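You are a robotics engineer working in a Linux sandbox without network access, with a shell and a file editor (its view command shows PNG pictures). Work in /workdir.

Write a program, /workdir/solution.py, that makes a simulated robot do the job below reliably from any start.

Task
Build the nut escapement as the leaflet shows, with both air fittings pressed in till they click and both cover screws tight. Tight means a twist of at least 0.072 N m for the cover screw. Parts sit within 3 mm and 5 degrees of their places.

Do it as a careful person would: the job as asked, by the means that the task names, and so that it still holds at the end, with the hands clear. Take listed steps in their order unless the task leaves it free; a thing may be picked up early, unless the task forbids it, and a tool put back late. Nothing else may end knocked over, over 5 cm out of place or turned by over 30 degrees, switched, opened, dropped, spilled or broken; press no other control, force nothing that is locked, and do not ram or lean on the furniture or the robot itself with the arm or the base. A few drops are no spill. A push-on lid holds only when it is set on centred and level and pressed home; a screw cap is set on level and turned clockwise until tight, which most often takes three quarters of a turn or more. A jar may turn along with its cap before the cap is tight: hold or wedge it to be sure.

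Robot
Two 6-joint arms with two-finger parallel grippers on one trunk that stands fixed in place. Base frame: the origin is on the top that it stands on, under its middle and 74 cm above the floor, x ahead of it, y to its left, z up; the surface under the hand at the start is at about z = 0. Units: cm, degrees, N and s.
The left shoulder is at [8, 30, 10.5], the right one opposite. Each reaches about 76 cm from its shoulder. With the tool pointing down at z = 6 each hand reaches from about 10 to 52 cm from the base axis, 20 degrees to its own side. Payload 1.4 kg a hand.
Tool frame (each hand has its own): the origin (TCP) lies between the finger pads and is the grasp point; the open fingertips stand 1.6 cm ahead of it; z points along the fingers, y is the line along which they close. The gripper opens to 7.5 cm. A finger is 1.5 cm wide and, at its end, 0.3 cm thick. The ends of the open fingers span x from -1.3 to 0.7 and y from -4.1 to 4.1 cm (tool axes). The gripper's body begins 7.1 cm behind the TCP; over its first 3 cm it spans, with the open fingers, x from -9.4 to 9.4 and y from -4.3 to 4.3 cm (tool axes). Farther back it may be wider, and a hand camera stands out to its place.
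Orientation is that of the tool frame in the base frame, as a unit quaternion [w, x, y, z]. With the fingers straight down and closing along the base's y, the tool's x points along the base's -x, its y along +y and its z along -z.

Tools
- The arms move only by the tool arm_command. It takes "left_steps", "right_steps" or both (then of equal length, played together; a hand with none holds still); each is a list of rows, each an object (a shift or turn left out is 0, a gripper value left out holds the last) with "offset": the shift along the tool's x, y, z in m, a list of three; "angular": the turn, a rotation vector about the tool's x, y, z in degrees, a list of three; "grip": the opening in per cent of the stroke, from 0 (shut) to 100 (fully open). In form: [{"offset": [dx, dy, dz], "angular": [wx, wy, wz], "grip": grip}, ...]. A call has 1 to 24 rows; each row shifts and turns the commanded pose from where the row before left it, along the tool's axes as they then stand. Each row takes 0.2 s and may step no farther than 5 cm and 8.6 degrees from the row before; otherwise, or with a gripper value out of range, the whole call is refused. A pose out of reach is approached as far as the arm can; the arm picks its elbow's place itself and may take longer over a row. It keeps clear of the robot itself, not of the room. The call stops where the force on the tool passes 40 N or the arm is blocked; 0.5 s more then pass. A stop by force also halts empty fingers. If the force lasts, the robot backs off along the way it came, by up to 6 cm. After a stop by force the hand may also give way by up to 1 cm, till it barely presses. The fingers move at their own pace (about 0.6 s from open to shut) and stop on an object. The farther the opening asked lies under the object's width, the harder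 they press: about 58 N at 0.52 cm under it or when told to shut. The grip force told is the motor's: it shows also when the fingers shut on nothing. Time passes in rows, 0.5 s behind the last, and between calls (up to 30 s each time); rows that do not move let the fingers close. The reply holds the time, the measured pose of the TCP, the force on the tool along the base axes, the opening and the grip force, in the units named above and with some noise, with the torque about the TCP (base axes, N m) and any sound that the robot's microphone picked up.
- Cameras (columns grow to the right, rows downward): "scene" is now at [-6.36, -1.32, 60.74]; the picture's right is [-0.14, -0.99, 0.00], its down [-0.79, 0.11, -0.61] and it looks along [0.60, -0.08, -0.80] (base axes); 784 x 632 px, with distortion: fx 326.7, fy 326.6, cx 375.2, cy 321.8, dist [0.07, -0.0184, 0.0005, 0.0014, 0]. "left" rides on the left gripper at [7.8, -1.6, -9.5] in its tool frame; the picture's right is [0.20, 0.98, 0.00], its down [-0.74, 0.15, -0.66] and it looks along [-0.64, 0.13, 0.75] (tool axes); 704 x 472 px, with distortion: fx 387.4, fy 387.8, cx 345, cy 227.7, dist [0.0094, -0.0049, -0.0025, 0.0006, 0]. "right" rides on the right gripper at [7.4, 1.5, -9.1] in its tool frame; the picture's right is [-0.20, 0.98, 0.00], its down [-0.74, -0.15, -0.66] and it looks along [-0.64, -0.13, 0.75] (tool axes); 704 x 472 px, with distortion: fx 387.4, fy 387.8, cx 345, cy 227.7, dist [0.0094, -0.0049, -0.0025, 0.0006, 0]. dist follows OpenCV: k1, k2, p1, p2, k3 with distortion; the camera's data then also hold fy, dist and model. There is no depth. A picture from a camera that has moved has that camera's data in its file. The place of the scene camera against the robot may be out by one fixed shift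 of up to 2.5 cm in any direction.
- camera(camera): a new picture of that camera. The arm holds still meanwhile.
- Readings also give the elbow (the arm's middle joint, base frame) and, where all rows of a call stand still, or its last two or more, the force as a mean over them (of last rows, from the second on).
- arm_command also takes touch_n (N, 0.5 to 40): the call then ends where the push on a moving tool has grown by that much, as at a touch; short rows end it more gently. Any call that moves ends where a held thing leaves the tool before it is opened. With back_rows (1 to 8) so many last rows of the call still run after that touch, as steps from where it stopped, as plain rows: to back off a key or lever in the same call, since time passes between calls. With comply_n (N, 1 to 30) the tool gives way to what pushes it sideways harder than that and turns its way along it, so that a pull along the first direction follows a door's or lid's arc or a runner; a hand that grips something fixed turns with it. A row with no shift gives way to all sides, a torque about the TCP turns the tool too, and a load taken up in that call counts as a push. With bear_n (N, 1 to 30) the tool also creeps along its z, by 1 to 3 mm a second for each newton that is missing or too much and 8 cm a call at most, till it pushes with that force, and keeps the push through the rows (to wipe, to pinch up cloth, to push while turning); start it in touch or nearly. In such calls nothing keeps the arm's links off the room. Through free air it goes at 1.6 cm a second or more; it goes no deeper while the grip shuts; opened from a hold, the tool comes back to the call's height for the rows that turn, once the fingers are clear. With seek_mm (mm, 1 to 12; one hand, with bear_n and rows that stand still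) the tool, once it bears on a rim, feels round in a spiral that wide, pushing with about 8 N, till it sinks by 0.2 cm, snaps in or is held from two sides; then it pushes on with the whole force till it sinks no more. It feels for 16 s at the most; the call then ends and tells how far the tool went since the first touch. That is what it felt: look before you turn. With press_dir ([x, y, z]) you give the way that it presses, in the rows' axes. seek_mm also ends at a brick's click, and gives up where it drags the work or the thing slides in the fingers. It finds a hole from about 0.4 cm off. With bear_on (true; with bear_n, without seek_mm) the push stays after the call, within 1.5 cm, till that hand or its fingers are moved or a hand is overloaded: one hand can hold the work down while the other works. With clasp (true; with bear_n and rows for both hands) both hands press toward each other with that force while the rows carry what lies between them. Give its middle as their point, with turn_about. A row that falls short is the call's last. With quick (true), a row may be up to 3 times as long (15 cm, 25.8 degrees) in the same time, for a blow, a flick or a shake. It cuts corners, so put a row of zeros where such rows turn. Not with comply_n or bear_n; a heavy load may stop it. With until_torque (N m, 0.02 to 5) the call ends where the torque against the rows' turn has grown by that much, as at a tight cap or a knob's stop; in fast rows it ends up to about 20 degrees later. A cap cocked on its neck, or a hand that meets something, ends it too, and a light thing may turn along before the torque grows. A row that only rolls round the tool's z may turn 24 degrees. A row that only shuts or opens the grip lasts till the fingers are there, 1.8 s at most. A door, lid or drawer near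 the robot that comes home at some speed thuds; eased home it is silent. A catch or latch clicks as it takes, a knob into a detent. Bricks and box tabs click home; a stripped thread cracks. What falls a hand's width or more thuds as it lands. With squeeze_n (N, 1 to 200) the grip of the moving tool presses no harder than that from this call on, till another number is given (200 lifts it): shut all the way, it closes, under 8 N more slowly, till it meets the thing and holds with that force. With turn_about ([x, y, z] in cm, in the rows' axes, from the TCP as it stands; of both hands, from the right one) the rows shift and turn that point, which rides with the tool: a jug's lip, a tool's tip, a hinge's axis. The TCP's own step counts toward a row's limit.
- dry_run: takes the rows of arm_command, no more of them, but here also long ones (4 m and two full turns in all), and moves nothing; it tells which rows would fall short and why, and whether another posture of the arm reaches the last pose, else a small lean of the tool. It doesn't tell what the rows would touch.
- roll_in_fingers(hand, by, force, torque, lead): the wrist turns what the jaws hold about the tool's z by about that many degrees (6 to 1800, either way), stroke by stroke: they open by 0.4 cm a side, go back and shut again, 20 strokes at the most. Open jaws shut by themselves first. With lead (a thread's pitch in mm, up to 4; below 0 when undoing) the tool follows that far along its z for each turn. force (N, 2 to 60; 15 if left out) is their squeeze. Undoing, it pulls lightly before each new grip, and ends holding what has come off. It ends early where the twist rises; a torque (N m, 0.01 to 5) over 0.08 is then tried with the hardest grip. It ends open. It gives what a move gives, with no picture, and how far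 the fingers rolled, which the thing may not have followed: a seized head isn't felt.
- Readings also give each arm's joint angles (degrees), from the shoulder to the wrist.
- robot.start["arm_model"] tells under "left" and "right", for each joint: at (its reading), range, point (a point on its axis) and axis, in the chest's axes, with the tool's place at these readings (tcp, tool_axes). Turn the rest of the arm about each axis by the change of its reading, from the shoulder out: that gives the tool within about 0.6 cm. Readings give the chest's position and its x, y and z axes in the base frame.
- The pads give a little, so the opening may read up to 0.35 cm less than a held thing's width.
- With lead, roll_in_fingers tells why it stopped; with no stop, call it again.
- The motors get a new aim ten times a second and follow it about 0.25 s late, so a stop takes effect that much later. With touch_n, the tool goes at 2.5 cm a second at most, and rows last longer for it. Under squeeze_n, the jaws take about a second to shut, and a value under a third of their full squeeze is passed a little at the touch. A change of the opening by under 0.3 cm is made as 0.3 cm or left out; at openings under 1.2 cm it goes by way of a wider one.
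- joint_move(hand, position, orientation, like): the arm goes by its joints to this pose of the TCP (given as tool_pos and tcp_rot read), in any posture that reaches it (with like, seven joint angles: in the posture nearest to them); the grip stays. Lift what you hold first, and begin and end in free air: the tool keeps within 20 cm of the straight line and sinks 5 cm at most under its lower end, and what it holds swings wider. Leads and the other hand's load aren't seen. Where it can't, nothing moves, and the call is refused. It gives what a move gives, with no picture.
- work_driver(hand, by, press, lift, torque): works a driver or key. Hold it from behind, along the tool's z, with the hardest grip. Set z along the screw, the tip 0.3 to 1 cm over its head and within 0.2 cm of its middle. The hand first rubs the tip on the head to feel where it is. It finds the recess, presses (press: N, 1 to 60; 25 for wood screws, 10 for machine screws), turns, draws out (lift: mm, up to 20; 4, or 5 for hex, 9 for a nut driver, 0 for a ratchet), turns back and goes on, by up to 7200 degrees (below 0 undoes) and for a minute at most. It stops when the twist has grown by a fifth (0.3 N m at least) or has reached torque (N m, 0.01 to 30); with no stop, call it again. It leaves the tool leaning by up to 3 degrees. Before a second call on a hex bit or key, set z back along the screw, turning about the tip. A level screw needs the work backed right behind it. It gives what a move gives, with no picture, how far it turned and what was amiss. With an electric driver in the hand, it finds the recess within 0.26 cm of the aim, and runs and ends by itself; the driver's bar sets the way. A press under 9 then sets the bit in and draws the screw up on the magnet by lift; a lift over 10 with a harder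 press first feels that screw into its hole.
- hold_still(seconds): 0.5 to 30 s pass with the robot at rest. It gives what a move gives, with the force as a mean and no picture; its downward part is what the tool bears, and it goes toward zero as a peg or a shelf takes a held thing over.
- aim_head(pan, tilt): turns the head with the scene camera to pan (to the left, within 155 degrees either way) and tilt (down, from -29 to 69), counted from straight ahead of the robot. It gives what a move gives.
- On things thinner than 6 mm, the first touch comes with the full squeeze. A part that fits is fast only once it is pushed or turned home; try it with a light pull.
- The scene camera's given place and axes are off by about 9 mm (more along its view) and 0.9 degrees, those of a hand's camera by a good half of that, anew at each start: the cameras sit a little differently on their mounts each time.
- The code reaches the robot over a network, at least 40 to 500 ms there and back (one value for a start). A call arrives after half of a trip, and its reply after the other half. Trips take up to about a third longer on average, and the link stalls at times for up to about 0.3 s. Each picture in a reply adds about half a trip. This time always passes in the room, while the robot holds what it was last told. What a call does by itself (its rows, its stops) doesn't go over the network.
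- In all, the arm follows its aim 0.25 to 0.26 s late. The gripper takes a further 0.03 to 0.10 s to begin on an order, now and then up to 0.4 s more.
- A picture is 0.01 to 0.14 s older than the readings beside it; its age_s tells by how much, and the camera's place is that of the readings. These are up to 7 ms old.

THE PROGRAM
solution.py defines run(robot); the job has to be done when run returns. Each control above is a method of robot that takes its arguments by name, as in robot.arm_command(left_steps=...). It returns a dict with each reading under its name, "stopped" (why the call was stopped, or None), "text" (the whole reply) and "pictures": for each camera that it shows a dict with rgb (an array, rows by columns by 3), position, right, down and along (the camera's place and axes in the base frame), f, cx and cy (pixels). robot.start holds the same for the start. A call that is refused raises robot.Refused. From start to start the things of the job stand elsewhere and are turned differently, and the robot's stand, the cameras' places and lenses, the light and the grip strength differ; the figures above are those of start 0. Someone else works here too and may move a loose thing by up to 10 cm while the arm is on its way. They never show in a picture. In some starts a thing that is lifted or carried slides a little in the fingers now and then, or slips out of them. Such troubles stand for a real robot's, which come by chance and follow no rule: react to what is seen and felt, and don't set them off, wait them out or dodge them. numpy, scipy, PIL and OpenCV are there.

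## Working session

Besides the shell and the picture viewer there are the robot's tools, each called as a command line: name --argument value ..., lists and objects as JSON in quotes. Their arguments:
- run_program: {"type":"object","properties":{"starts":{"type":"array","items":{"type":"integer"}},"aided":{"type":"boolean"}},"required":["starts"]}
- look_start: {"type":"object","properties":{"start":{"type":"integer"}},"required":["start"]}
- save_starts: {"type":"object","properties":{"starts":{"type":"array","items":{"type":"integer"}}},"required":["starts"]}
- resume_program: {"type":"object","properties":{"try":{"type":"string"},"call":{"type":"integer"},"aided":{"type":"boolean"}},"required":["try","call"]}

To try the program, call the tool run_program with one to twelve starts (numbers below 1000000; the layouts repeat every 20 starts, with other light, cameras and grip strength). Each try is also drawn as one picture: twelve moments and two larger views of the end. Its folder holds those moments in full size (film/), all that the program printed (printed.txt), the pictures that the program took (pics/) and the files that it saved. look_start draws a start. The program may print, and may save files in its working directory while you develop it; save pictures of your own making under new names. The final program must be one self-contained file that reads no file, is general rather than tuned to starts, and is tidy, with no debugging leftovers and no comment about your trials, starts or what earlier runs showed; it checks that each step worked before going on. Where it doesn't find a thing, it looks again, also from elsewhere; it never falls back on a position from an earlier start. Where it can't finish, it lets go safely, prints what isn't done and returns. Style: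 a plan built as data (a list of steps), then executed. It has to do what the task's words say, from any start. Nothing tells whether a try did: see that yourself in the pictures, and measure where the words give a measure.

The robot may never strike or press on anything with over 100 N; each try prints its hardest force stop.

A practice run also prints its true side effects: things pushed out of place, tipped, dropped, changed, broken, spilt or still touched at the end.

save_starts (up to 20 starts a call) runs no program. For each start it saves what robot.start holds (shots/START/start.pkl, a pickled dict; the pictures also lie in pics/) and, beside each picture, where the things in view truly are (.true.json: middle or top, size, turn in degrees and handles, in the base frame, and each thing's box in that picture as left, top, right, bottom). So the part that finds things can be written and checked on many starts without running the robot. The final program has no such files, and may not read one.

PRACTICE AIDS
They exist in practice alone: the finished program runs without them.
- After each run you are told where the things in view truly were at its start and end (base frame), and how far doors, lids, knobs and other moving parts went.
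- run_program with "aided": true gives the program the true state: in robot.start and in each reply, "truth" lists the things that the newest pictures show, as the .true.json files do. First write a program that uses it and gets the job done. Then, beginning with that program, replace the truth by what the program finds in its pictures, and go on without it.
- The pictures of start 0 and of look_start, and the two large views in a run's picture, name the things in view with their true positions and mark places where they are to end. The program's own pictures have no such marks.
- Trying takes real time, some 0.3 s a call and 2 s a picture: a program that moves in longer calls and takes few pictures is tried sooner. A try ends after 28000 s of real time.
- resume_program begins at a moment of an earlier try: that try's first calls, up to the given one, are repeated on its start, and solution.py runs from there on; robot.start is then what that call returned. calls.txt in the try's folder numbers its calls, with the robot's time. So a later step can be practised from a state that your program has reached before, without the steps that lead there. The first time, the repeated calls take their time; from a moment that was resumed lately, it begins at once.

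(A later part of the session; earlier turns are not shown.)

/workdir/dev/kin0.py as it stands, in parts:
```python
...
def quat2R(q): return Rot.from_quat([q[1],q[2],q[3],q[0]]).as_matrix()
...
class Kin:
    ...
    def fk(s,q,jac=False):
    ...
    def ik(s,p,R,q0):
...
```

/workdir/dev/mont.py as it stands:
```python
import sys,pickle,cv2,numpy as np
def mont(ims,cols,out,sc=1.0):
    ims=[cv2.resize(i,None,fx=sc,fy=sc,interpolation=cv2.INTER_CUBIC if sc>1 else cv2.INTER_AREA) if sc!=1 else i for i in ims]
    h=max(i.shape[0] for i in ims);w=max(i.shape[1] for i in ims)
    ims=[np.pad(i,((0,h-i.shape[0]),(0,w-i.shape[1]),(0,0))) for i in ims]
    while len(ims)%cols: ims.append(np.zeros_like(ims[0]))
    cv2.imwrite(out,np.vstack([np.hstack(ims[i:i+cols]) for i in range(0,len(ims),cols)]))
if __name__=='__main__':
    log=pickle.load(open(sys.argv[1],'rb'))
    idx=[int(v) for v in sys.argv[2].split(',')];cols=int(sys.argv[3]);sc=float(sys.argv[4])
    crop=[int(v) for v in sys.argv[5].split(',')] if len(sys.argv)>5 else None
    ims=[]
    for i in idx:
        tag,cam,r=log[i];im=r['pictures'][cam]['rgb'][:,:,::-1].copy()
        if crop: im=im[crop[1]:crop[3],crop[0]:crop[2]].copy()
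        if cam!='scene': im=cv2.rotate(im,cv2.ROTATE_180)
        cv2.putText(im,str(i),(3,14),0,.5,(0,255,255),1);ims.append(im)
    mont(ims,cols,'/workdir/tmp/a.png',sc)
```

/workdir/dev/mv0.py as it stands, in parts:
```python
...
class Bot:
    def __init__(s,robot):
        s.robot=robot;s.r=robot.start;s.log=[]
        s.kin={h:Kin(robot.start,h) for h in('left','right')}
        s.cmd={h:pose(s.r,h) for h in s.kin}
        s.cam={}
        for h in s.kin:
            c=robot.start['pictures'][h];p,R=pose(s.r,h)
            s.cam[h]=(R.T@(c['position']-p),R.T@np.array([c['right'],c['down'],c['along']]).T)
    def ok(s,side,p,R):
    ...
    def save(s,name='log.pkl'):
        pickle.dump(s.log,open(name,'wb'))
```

View /workdir/tmp/a.png

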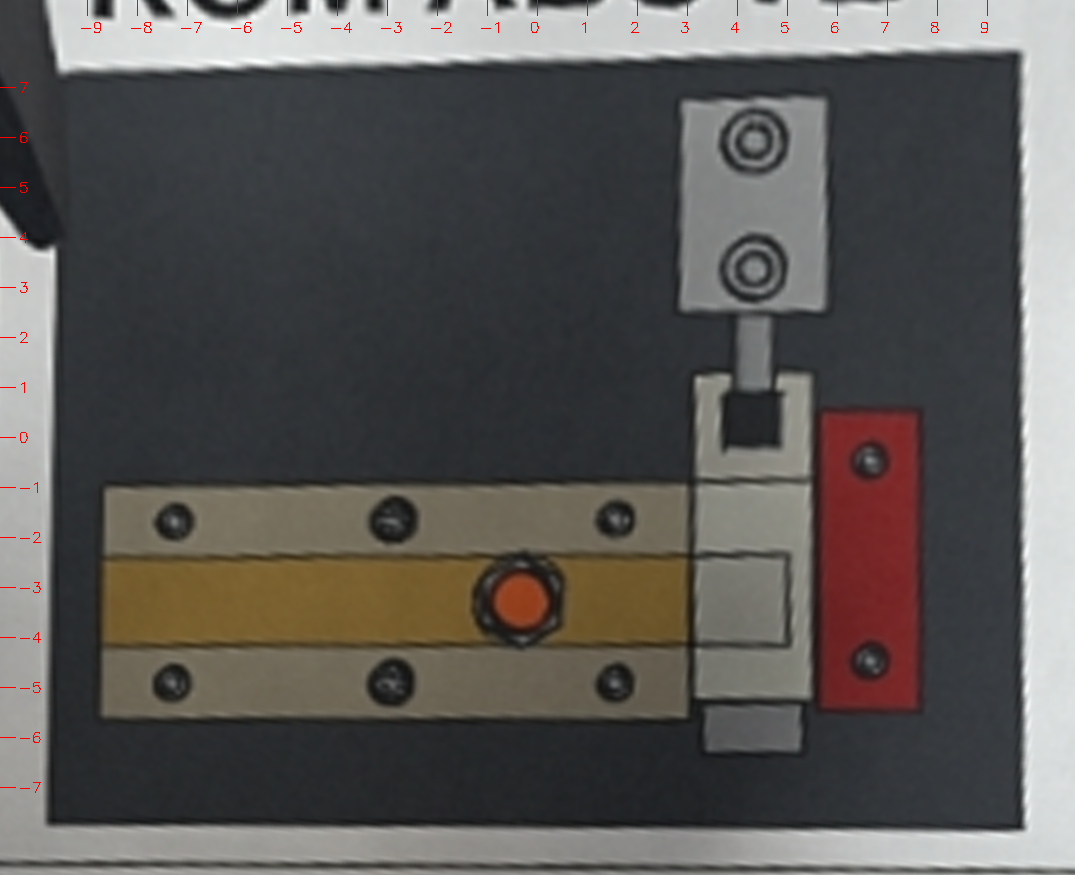

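```bash
cd /workdir/dev && cat > a_geom.py <<'EOF'
import math

import cv2
import numpy as np
from scipy.spatial.transform import Rotation


# ---------------------------------------------------------------------------
# Poses: 4 x 4 matrices, lengths in cm, angles in degrees
# ---------------------------------------------------------------------------

X, Y, Z = np.eye(3)


def unit(v):
    v = np.asarray(v, float)
    return v / np.maximum(np.linalg.norm(v, axis=-1, keepdims=True), 1e-12)


def norm(v):
    return float(np.linalg.norm(v))


def wrap(angle):
    return (angle + 180.0) % 360.0 - 180.0


def rotation(vector):
    return cv2.Rodrigues(np.radians(np.asarray(vector, float)))[0]


def rotation_vector(matrix):
    return Rotation.from_matrix(matrix[:3, :3]).as_rotvec(degrees=True)


def pose(position=(0, 0, 0), matrix=None):
    result = np.eye(4)
    result[:3, 3] = position
    if matrix is not None:
        result[:3, :3] = matrix
    return result


def shift(x=0.0, y=0.0, z=0.0):
    return pose((x, y, z))


def turn(axis, angle):
    return pose(matrix=rotation(np.asarray(axis, float) * angle))


def flat(x, y, z=0.0, yaw=0.0):
    return shift(x, y, z) @ turn(Z, yaw)


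def inverse(p):
    return pose(-p[:3, :3].T @ p[:3, 3], p[:3, :3].T)


def apply(p, points):
    return np.asarray(points, float) @ p[:3, :3].T + p[:3, 3]


def twist_of(p):
    return np.r_[p[:3, 3], rotation_vector(p)]


def from_twist(twist):
    return pose(twist[:3], rotation(twist[3:]))


def yaw_of(p):
    return math.degrees(math.atan2(p[1, 0] - p[0, 1], p[0, 0] + p[1, 1]))


def angle_between(a, b):
    return math.degrees(math.acos(np.clip(unit(a) @ unit(b), -1.0, 1.0)))


def tilt_of(p):
    return angle_between(p[:3, 2], Z)


def swing(a, b):
    """The smallest rotation that takes direction a to direction b."""
    return rotation(unit(np.cross(a, b) + 1e-12) * angle_between(a, b))


def between(a, b, share):
    step = rotation_vector(a[:3, :3].T @ b[:3, :3])
    return pose(a[:3, 3] + share * (b[:3, 3] - a[:3, 3]), a[:3, :3] @ rotation(share * step))

EOF
cat > vis0.py <<'EOF'
from a_geom import *
from scipy.spatial import ConvexHull
import pickle

class Shape:
    def __init__(s, step=0.25):
        s.step=step; s.P=np.zeros((0,3)); s.T=np.zeros((0,3)); s.W=np.zeros(0); s.rods=[]; s.solids=[]; s.tag=[]; s.cur=''
    def _add(s,P,T,w):
        s.P=np.vstack([s.P,P]); s.T=np.vstack([s.T,np.broadcast_to(T,P.shape)]); s.W=np.r_[s.W,np.full(len(P),w)]; s.tag+=[s.cur]*len(P)
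    def line(s,a,b,w=1.0,n=None):
        a=np.array(a,float);b=np.array(b,float)
        n=n or max(2,int(round(round(norm(b-a)+0.013,0)/s.step)))
        s._add(a+(b-a)*((np.arange(n)+.5)/n)[:,None],unit(b-a),w)
    def loop(s,pts,w=1.0):
        for a,b in zip(pts,list(pts[1:])+[pts[0]]): s.line(a,b,w)
    def circle(s,c,r,axis=Z,w=1.0,n=16):
        u=unit(np.cross(axis,[.3,.5,.81]));v=np.cross(axis,u)
        a=np.arange(n)[:,None]*2*np.pi/n
        s._add(np.array(c)+r*(np.cos(a)*u+np.sin(a)*v),-np.sin(a)*u+np.cos(a)*v,w)
    def solid(s,pts):
        eq=ConvexHull(pts).equations
        s.solids.append(np.unique(eq.round(6),axis=0))
    def prism(s,poly,z0,z1,w=1.0,bottom=0.5,edges=True):
        top=[(x,y,z1) for x,y in poly];bot=[(x,y,z0) for x,y in poly]
        s.solid(top+bot)
        if edges:
            s.loop(top,w)
            if bottom: s.loop(bot,w*bottom)
            for a,b in zip(top,bot): s.line(a,b,w*.7)
    def box(s,x0,x1,y0,y1,z0,z1,**k):
        s.prism([(x0,y0),(x1,y0),(x1,y1),(x0,y1)],z0,z1,**k)
    def rod(s,a,b,r,w=1.0,n=4,ends=(0,1),r2=None):
        a=np.array(a,float);b=np.array(b,float);ax=unit(b-a);r2=r if r2 is None else r2
        s.rods.append((a,b,r,r2,w,n,s.cur))
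        u=unit(np.cross(ax,[.3,.5,.81]));v=np.cross(ax,u);an=np.arange(10)[:,None]*2*np.pi/10
        ring=np.cos(an)*u+np.sin(an)*v
        s.solid(np.vstack([a+r*ring,b+r2*ring]))
        if ends[0]: s.circle(a,r,ax,w*ends[0])
        if ends[1]: s.circle(b,r2,ax,w*ends[1])
    def edges(s,eye):
        P=[s.P];T=[s.T];W=[s.W];tag=list(s.tag)
        for a,b,r,r2,w,n,tg in s.rods:
            ax=unit(b-a);d=eye-a;d=d-ax*(d@ax);L=max(norm(d),r*1.01);d=unit(d);side=np.cross(ax,d)
            t=((np.arange(n)+.5)/n)[:,None];c=r/L
            for sg in(1,-1):
                o=c*d+sg*math.sqrt(1-c*c)*side
                P.append(a+(b-a)*t+(r+(r2-r)*t)*o);T.append(np.tile(unit(b-a+(r2-r)*o),(n,1)));W.append(np.full(n,w));tag+=[tg]*n
        s.alltag=np.array(tag)
        return np.vstack(P),np.vstack(T),np.concatenate(W)
    def hides(s,eye,P,grow=-0.015):
        hid=np.zeros(len(P),bool)
        for eq in s.solids:
            e=eq[:,:3]@eye+eq[:,3]-grow; p=P@eq[:,:3].T+eq[:,3]-grow
            with np.errstate(divide='ignore',invalid='ignore'): t=e/(e-p)
            tin=np.where((e>0)&(p<e),t,0).max(1); tout=np.where((e<=0)&(p>e),t,1).min(1)
            hid|=(tin<np.minimum(tout,1))&~((e>0)&(p>0)).any(1)
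        return hid

class Pic:
    def __init__(s,d,gamma=1.0):
        s.d=d;s.rgb=d['rgb'];s.f=np.array([d['f'],d.get('fy',d['f'])]);s.c=np.array([d['cx'],d['cy']]);s.k=np.array(d.get('dist',[0]*5),float)
        s.pose=pose(d['position'],Rotation.from_matrix(np.array([d['right'],d['down'],d['along']]).T).as_matrix())
        s.im=cv2.GaussianBlur((s.rgb.astype(np.float32)/255)**gamma,(0,0),0.6);s.gamma=gamma
        s.mask=None
    def project(s,P):
        z=np.maximum(P[...,2],0.5);x=P[...,0]/z;y=P[...,1]/z;r=np.minimum(x*x+y*y,2.6);k=s.k
        g=1+r*(k[0]+r*(k[1]+r*k[4]))
        return np.stack([x*g+2*k[2]*x*y+k[3]*(r+2*x*x),y*g+k[2]*(r+2*y*y)+2*k[3]*x*y],-1)*s.f+s.c
    def rays(s,uv):
        K=np.array([[s.f[0],0,s.c[0]],[0,s.f[1],s.c[1]],[0,0,1]])
        n=cv2.undistortPoints(np.array(uv,float).reshape(-1,1,2),K,s.k).reshape(-1,2)
        return np.c_[n,np.ones(len(n))]
    def inside(s,uv,m=3):
        h,w=s.rgb.shape[:2]
        ok=(uv[:,0]>m)&(uv[:,0]<w-1-m)&(uv[:,1]>m)&(uv[:,1]<h-1-m)
        if s.mask is not None:
            i=np.clip(uv.round().astype(int),0,[w-1,h-1]);ok&=~s.mask[i[:,1],i[:,0]]
        return ok
    def candidates(s,uv,n,R,K=4):
        t=np.arange(-R-1.5,R+1.6,0.5);tg=np.c_[-n[:,1],n[:,0]]
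        prof=0
        for o in(-1,0,1):
            g=(uv+o*tg)[:,None,:]+t[None,:,None]*n[:,None,:]
            prof=prof+cv2.remap(s.im,g.astype(np.float32),None,cv2.INTER_CUBIC,borderMode=cv2.BORDER_REPLICATE)/3
        d=prof[:,2:]-prof[:,:-2];lv=np.maximum((prof[:,2:]+prof[:,:-2]).mean(2)/2,1e-3)
        g=np.linalg.norm(d,axis=2);t=t[1:-1]
        a,b,c=g[:,:-2],g[:,1:-1],g[:,2:]
        pk=(b>a)&(b>=c)
        st=np.where(pk,b/(s.gamma*lv[:,1:-1]**(1-1/s.gamma))/(lv[:,1:-1]**(1/s.gamma)+0.15),0)
        off=t[1:-1]+0.25*(a-c)/np.minimum(a-2*b+c,-1e-9)*pk
        i=np.argsort(-st,1)[:,:K];r=np.arange(len(uv))[:,None]
        return off[r,i],st[r,i]

def visible(pic,shape,T,occ=()):
    eye=inverse(T)[:3,3];P,Tn,W=shape.edges(eye)
    C=apply(T,P);uv=pic.project(C)
    ok=pic.inside(uv)&(C[:,2]>2)
    ok[ok]=~shape.hides(eye,P[ok])
    for sh,To,grow in occ:
        Ti=inverse(To);ok[ok]=~sh.hides(Ti[:3,3],apply(Ti,C[ok]),grow)
    d=pic.project(C+0.01*Tn@T[:3,:3].T)-uv
    ok&=np.linalg.norm(d,axis=1)>0.2*0.01*pic.f[0]/np.maximum(C[:,2],1)
    d=unit(d)
    return ok,P,W,uv,np.c_[-d[:,1],d[:,0]]

def jac(pic,T,P,n):
    C=apply(T,P);z=C[:,2]
    g=np.c_[n[:,0]*pic.f[0]/z,n[:,1]*pic.f[1]/z,-(n[:,0]*pic.f[0]*C[:,0]+n[:,1]*pic.f[1]*C[:,1])/z**2]@T[:3,:3]
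    return np.c_[g,np.cross(P,g)*np.pi/180]

def pick(off,st,r,sig,floor=0.03):
    q=st**2/(st**2+0.06**2)*np.sqrt(np.minimum(st,0.6))
    l=q*np.exp(-0.5*((off-r[:,None])/sig)**2);S=l.sum(1)
    return (l*off).sum(1)/np.maximum(S,1e-12),S/(S+floor)

def fit(pic,shape,T,sig=(8,5,3,2,1.3,.9,.7),prior=(1,1,1,6,6,6),occ=(),T0=None):
    T0=T if T0 is None else T0;L=np.diag(1/np.array(prior,float)**2)
    for s in sig:
        ok,P,W,uv,n=visible(pic,shape,T,occ);P,W,uv,n=P[ok],W[ok],uv[ok],n[ok]
        if len(P)<6: return T,dict(score=0,n=0)
        off,st=pic.candidates(uv,n,max(3,round(2.5*s)))
        for it in range(4):
            r=((pic.project(apply(T,P))-uv)*n).sum(1);tg,w=pick(off,st,r,s)
            Jm=jac(pic,T,P,n);ww=w*W/(2*s)**2
            H=Jm.T@(Jm*ww[:,None])+L
            T=T@from_twist(np.linalg.solve(H,Jm.T@(ww*(tg-r))-L@twist_of(inverse(T0)@T)))
    r=((pic.project(apply(T,P))-uv)*n).sum(1);tg,w=pick(off,st,r,s)
    return T,dict(score=float((w*W).sum()/W.sum()),n=len(P),ok=ok,uv=uv,nrm=n,tg=tg,w=w,W=W,res=tg-r,rms=float(np.sqrt((w*(tg-r)**2).sum()/w.sum())),cov=np.linalg.inv(H))

def overlay(pic,items,sc=2,crop=None,rot=True):
    im=cv2.resize(pic.rgb[:,:,::-1],None,fx=sc,fy=sc,interpolation=cv2.INTER_CUBIC);U=[]
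    for k,(shape,T,occ) in enumerate(items):
        ok,P,W,uv,n=visible(pic,shape,T,occ);U.append(uv[ok])
        for u in uv[ok]:
            c=((u+.5)*sc-.5);cv2.circle(im,(int(c[0]*16),int(c[1]*16)),12,[(0,255,0),(255,0,255),(0,255,255),(255,255,0)][k%4],-1,cv2.LINE_AA,4)
    if crop is not None:
        if np.isscalar(crop):
            c=(U[0].min(0)+U[0].max(0))/2 if len(U[0]) else pic.c;h,w=pic.rgb.shape[:2]
            x0=int(np.clip(c[0]-crop/2,0,w-crop));y0=int(np.clip(c[1]-crop/2,0,h-crop));crop=(x0,y0,x0+crop,y0+crop)
        im=im[int(crop[1]*sc):int(crop[3]*sc),int(crop[0]*sc):int(crop[2]*sc)]
    return cv2.rotate(im,cv2.ROTATE_180) if rot else im.copy()
EOF
cat > t1.py <<'EOF'
from vis0 import *
from mont import mont
log=pickle.load(open('../runs/004_start0/log.pkl','rb'))
# finger mask: pixels that are never blue
for cam,rng in(('right',range(34,104)),('left',range(104,134))):
    ims=np.array([log[i][2]['pictures'][cam]['rgb'] for i in rng]).astype(np.float32)
    blue=((ims[...,2]-ims[...,0])/(ims[...,2]+ims[...,0]+10)>0.22).mean(0)
    m=cv2.dilate((blue<0.06).astype(np.uint8),np.ones((9,9),np.uint8))>0
    np.save(f'../tmp/mask_{cam}.npy',m)
    cv2.imwrite(f'../tmp/med_{cam}.png',np.clip(np.median(ims,0)[:,:,::-1]*1.8,0,255))
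mont([cv2.imread(f'../tmp/med_{c}.png') for c in('left','right')],1,'../tmp/a.png',2)
EOF
python3 t1.py
```

```text
[ WARN:0@2.874] global loadsave.cpp:1063 imwrite_ Unsupported depth image for selected encoder is fallbacked to CV_8U.
```

View /workdir/tmp/a.png

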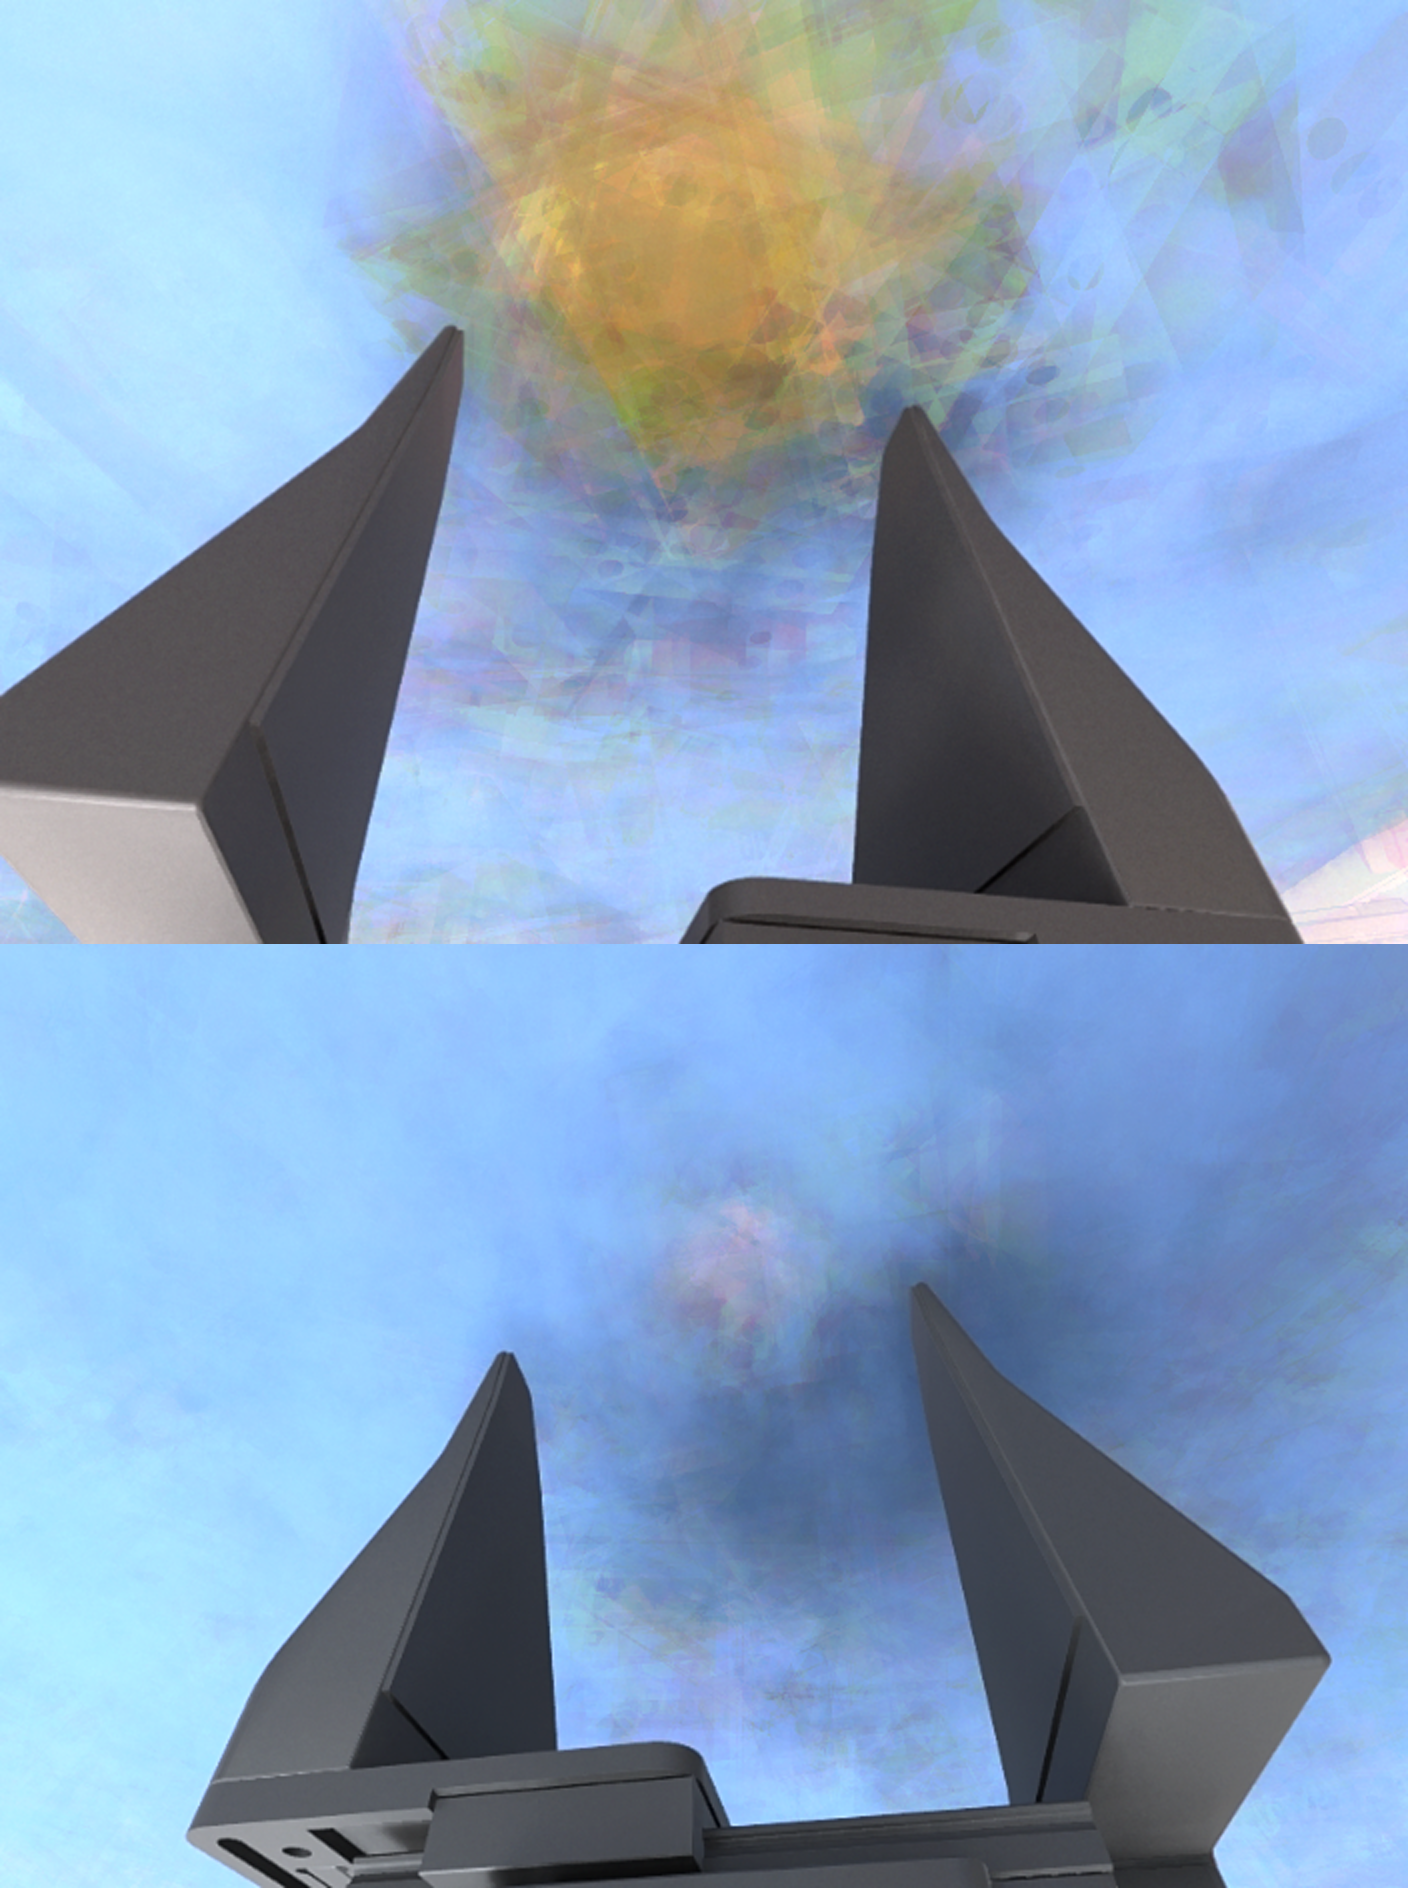

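```bash
cd /workdir/dev && cat > ba.py <<'EOF'
from vis0 import *
from mont import mont
def load(path,idx,gamma=1.0,mask=True):
    log=pickle.load(open(path,'rb'));out=[]
    for i in idx:
        tag,cam,r=log[i];p=Pic(r['pictures'][cam],gamma);p.r=r;p.cam=cam;p.i=i
        if mask and cam!='scene': p.mask=np.load(f'/workdir/tmp/mask_{cam}.npy')
        out.append(p)
    return out
def multi(pic,shape,T,n=12,sp=(1,1,.5,2,2,3),sig=(20,14,10,7,5,3,2,1.3,.9),prior=(2,2,2,5,5,8),seed=0):
    rng=np.random.default_rng(seed);best=None
    for k in range(n):
        Tk=T@from_twist(rng.normal(size=6)*sp*(k>0))
        Tk,info=fit(pic,shape,Tk,sig=sig[(k%3)*2 if k else 0:],prior=prior,T0=T)
        if info['n']>10 and (best is None or info['score']>best[1]['score']): best=(Tk,info)
    return best
def bundle(pics,Ts,make,par,free,sigs=(3,2,1.5,1,.8,.7,.7),verbose=True,pw=1.0):
    par=dict(par);Ts=list(Ts)
    for s in sigs:
        sh=make(par);shs=[make({**par,k:par[k]+1e-4}) for k in free]
        m=len(free);H=np.eye(m)*pw;g=np.zeros(m);keep=[];ss=0;sw=0
        for pic,T in zip(pics,Ts):
            ok,P,W,uv,n=visible(pic,sh,T,getattr(pic,'occ',()));eye=inverse(T)[:3,3]
            off,st=pic.candidates(uv[ok],n[ok],max(3,round(2.5*s)));tg,w=pick(off,st,np.zeros(ok.sum()),s)
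            w=w*W[ok]/(s*s);A=jac(pic,T,P[ok],n[ok])
            B=np.array([((pic.project(apply(T,q.edges(eye)[0][ok]))-uv[ok])*n[ok]).sum(1)/1e-4 for q in shs]).T
            Haa=A.T@(A*w[:,None])+np.diag([1,1,1,.05,.05,.05]);Hab=A.T@(B*w[:,None]);ga=A.T@(w*tg)
            H+=B.T@(B*w[:,None])-Hab.T@np.linalg.solve(Haa,Hab);g+=B.T@(w*tg)-Hab.T@np.linalg.solve(Haa,ga);keep.append((Haa,Hab,ga))
            ss+=(w*tg**2).sum();sw+=w.sum()
        d=np.linalg.solve(H,g)
        for k,v in zip(free,d): par[k]+=v
        Ts=[T@from_twist(np.linalg.solve(Haa,ga-Hab@d)) for T,(Haa,Hab,ga) in zip(Ts,keep)]
    sd=np.sqrt(np.diag(np.linalg.inv(H)))
    if verbose: print('rms',round(math.sqrt(ss/sw),3),' '.join(f'{k}={par[k]:.3f}({e:.3f})' for k,e in zip(free,sd)))
    return par,Ts
EOF
cat > m_base.py <<'EOF'
from ba import *
par=dict(L=9.75,W=7.75,h=1.2,xa=-7.25,xb=1.75,ya=-4.9,yb=-1.6,xs=-2.75,rs=.27,r=.3,rt=.17,ch=.15,top=4.3,xr=6.8,yr0=-4.45,yr1=-.45,topr=2.5,xc=4.5,yc0=3.4,yc1=6.,topc=2.4,sx0=3.5,sx1=5.5,sy0=-6.3,sy1=-5.3,sz=2.0)
def make(p):
    s=Shape(.4);s.box(-p['L'],p['L'],-p['W'],p['W'],0,p['h'],bottom=.15)
    s.step=.15;s.box(p['sx0'],p['sx1'],p['sy0'],p['sy1'],p['h'],p['sz'],bottom=.3)
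    for x,y,t in[(x,y,p['top']) for x in(p['xa'],p['xb']) for y in(p['ya'],p['yb'])]+[(p['xr'],p['yr0'],p['topr']),(p['xr'],p['yr1'],p['topr']),(p['xc'],p['yc0'],p['topc']),(p['xc'],p['yc1'],p['topc'])]:
        s.rod((x,y,p['h']),(x,y,t-p['ch']),p['r'],ends=(.3,1));s.circle((x,y,t),p['rt'],n=8)
    for y in(p['ya'],p['yb']): s.circle((p['xs'],y,p['h']),p['rs'])
    return s
if __name__=='__main__':
    pics=load('../runs/004_start0/log.pkl',range(4,34));sh=make(par)
    Tw=flat(32.8,-7.8,0,-90);Ts=[];corr=np.eye(4)
    for p in pics:
        T,info=multi(p,sh,corr@inverse(p.pose)@Tw,n=9);Ts.append(T)
        print(p.i,round(info['score'],2),round(info['rms'],2),twist_of(inverse(Tw)@p.pose@T).round(2))
        if info['score']>.5: corr=T@inverse(inverse(p.pose)@Tw)
    pickle.dump(Ts,open('../tmp/baseT.pkl','wb'))
    mont([overlay(pics[i],[(sh,Ts[i],())],1.3) for i in(0,10,14,24)],2,'../tmp/a.png')
EOF
time python3 m_base.py
```

```text
4 0.82 0.66 [-2.78  1.31 -0.18  4.8   2.66 -1.3 ]
5 0.69 0.8 [-3.16  1.94  1.2   6.08  3.51 -1.78]
6 0.75 0.65 [-3.21  0.31 -0.08  4.41  2.55 -1.32]
7 0.75 0.64 [-2.84 -0.67  0.06  4.2   2.64 -1.46]
8 0.81 0.61 [-2.97 -0.97 -0.42  3.74  4.92 -1.13]
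9 0.76 0.61 [-3.12  0.35 -0.05  4.58  2.86 -1.77]
10 0.84 0.71 [-1.6   1.79 -0.24  5.33  2.57 -1.38]
11 0.85 0.67 [-0.6   1.41 -0.16  5.18  1.7  -1.66]
12 0.88 0.66 [-0.15  0.93 -1.27  3.51 -0.02 -1.29]
13 0.83 0.74 [-1.64  1.68 -0.27  5.54  2.4  -0.87]
14 0.74 0.67 [-2.32  1.32 -0.25  4.78  2.07 -1.57]
15 0.7 0.63 [-2.5   1.85  1.17  5.05  0.33 -2.53]
16 0.79 0.67 [-3.04  0.15  0.    4.29  2.36 -1.35]
17 0.77 0.64 [-2.82 -0.93  0.35  4.24  2.76 -1.33]
18 0.83 0.59 [-2.72 -1.12 -0.1   4.13  4.43 -1.04]
19 0.74 0.68 [-2.93  0.21 -0.01  4.45  2.62 -1.82]
20 0.81 0.84 [-1.08  1.88 -0.39  6.04  1.26 -1.63]
21 0.82 0.77 [ 0.06  1.57 -0.21  5.43 -0.13 -1.98]
22 0.88 0.65 [ 0.32  0.78 -1.35  3.8  -0.53 -1.36]
23 0.83 0.78 [-1.07  1.7  -0.45  5.84  0.91 -1.09]
24 0.79 0.68 [-3.1   0.47 -0.39  4.36  3.18 -1.25]
25 0.63 0.81 [-3.37  0.96  0.74  6.05  4.16 -2.19]
26 0.73 0.72 [-3.48 -0.67 -0.24  3.4   4.29 -0.76]
27 0.71 0.65 [-3.02 -1.72  0.1   3.82  3.94 -1.39]
28 0.79 0.68 [-2.84 -1.8  -0.52  3.43  5.47 -1.12]
29 0.75 0.74 [-3.35 -0.63 -0.28  3.51  4.43 -1.34]
30 0.29 0.79 [-1.25  3.86  2.8   7.6  -3.3   4.9 ]
31 0.36 0.82 [  4.13   4.27  -0.1   -1.08 -12.54  -0.41]
32 0.38 0.81 [  4.21   3.89  -1.49  -4.08 -12.12   3.54]
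33 0.3 0.83 [-1.19  3.55  2.92  8.29 -3.97  3.56]
real	0m24.049s
user	0m22.867s
sys	0m0.575s
```

View /workdir/tmp/a.png

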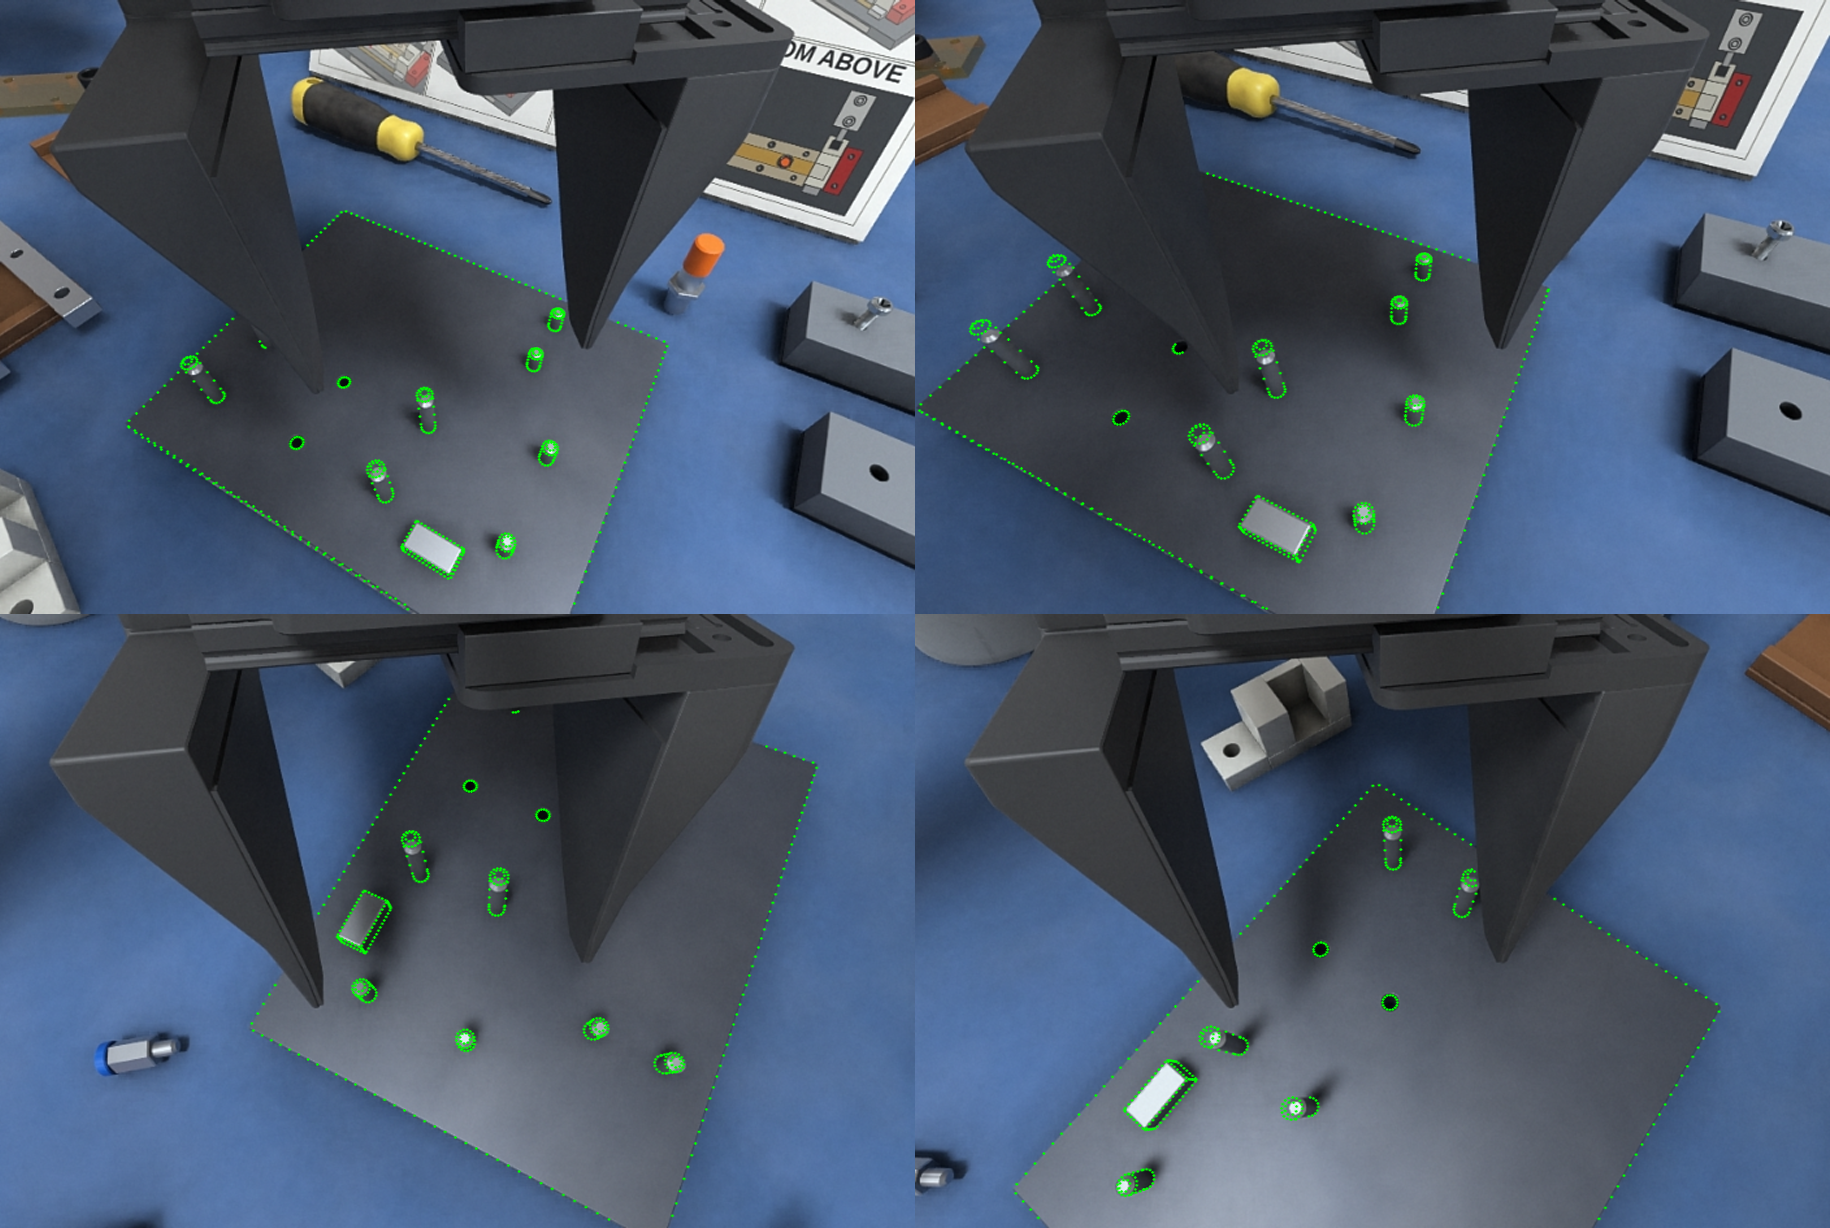

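```bash
cd /workdir/dev && cat > t2.py <<'EOF'
from m_base import *
Ts0=pickle.load(open('../tmp/baseT.pkl','rb'))[:26]
for gamma in(1.0,2.2):
    pics=load('../runs/004_start0/log.pkl',range(4,30),gamma)
    p=dict(par);p.update(h=1.6,topr=2.9,topc=2.8,sz=2.4)
    Ts=[T@shift(z=-.4) for T in Ts0]
    p,Ts=bundle(pics,Ts,make,p,[k for k in p if k not in('L','top')],sigs=(3,3,2,2,1.5,1,.8,.7,.6,.6,.6))
    pickle.dump((p,Ts),open(f'../tmp/baseT{gamma}.pkl','wb'))
sh=make(p)
mont([overlay(pics[i],[(sh,Ts[i],())],3,crop=(300,20,680,240)) for i in(10,11)],1,'../tmp/a.png')
EOF
time python3 t2.py
```

```text
rms 0.37 W=7.758(0.002) h=1.922(0.003) xa=-7.264(0.003) xb=1.758(0.002) ya=-4.907(0.002) yb=-1.597(0.002) xs=-2.741(0.003) rs=0.303(0.001) r=0.289(0.000) rt=0.288(0.001) ch=0.000(0.002) xr=6.821(0.002) yr0=-4.452(0.002) yr1=-0.443(0.002) topr=3.172(0.003) xc=4.514(0.002) yc0=3.462(0.003) yc1=6.074(0.003) topc=2.993(0.004) sx0=3.573(0.003) sx1=5.485(0.002) sy0=-6.288(0.002) sy1=-5.357(0.002) sz=2.696(0.004)
rms 0.409 W=7.760(0.002) h=1.926(0.003) xa=-7.259(0.003) xb=1.762(0.003) ya=-4.908(0.002) yb=-1.599(0.002) xs=-2.734(0.003) rs=0.316(0.001) r=0.284(0.000) rt=0.280(0.001) ch=-0.001(0.002) xr=6.822(0.002) yr0=-4.453(0.002) yr1=-0.443(0.002) topr=3.173(0.003) xc=4.513(0.002) yc0=3.459(0.003) yc1=6.070(0.003) topc=2.995(0.004) sx0=3.591(0.003) sx1=5.483(0.002) sy0=-6.279(0.002) sy1=-5.370(0.002) sz=2.713(0.004)
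real	0m21.520s
user	0m20.589s
sys	0m0.565s
```

View /workdir/tmp/a.png

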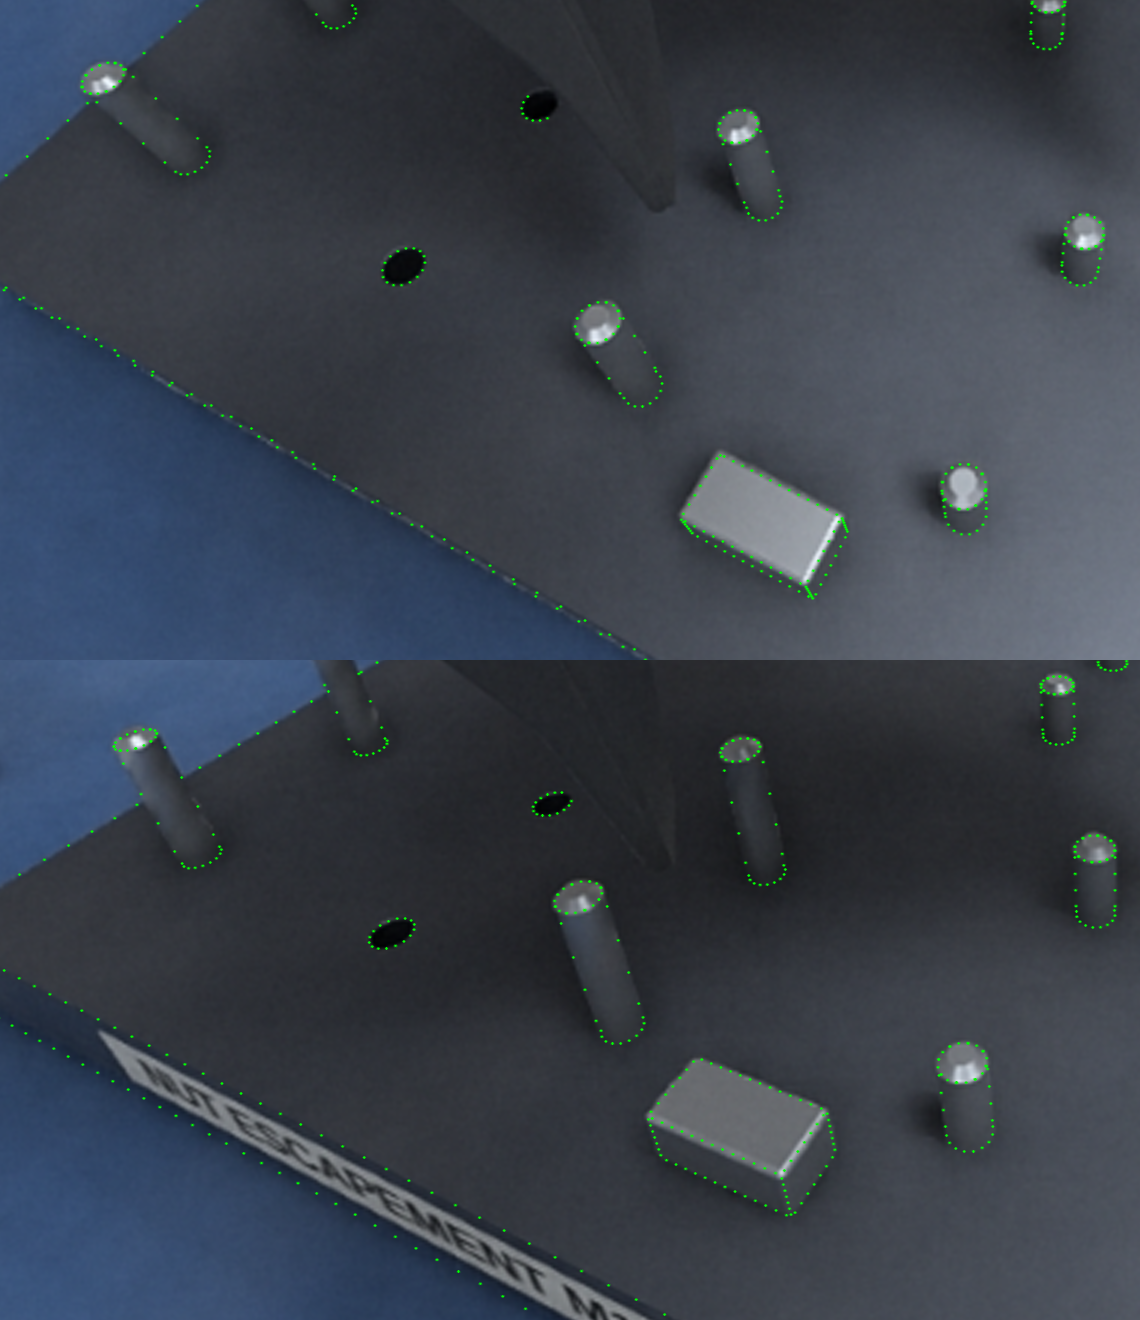

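```bash
cd /workdir/dev && cat > t3.py <<'EOF'
from m_base import *
import kin0
from scipy.optimize import least_squares
p,Ts=pickle.load(open('../tmp/baseT1.0.pkl','rb'))
Ts=[T@shift(z=.12) for T in Ts]
pics=load('../runs/004_start0/log.pkl',range(4,30))
st=pickle.load(open('../shots/0/start.pkl','rb'));k=kin0.Kin(st,'right')
Tw=flat(32.8,-7.8,0,-90)
Q=np.array([p.r['right_joint angles'] for p in pics])[:,kin0.J]
tools=[pose(p.r['right_tool_pos'],kin0.quat2R(p.r['right_tcp_rot'])) for p in pics]
cams=[inverse(t)@p.pose for t,p in zip(tools,pics)]
print('cam spread',np.array([twist_of(inverse(cams[0])@c) for c in cams]).std(0).round(3))
print('fk-reading',np.array([twist_of(inverse(t)@pose(*k.fk(q))) for t,q in zip(tools,Q)]).std(0).round(3))
cam=cams[0];print(twist_of(cam))
true=[Tw@inverse(T) for T in Ts]
for q,t,c in zip(Q,tools,true):
    tt=c@inverse(cam)
    qq,e=k.ik(tt[:3,3],tt[:3,:3],q)
    print(q,(qq-q).round(2),round(e,2),(tt[:3,3]-t[:3,3]).round(2))
def res(x,mode):
    out=[]
    for q,c in zip(Q,true):
        pp,R,Jm,P=k.fk(q,True)
        dq=x[:6].copy()
        if mode>0:
            dq[1]+=x[15]*(P[3,:2]-P[1,:2])@unit(P[3,:2]-P[0,:2])/30;dq[2]+=x[16]*norm(P[4,:2]-P[2,:2])/30;dq[3]+=x[17]*((pp-P[3])[:2]@unit(P[3,:2]-P[0,:2]))/20
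        T=pose(*k.fk(q+dq))@cam@from_twist(x[6:12])
        e=twist_of(inverse(flat(x[12],x[13],0,x[14])@c)@T);out.append(e*[10,10,10,3,3,3])
    return np.r_[np.ravel(out),x[:6]/3,x[6:9]/.5,x[9:12]/.5,x[12:14]/.05,x[14]/.3,x[15:]/3]
for mode in(0,1):
    s=least_squares(res,np.zeros(18),args=(mode,));print(s.x.round(2));print((s.fun[:26*6].reshape(-1,6)/[10,10,10,3,3,3]).std(0).round(3))
EOF
time python3 t3.py
```

```text
Traceback (most recent call last):
  File "/workdir/dev/t3.py", line 9, in <module>
    Q=np.array([p.r['right_joint angles'] for p in pics])[:,kin0.J]
                ~~~^^^^^^^^^^^^^^^^^^^^^^
KeyError: 'right_joint angles'

real	0m1.142s
user	0m0.849s
sys	0m0.362s
```

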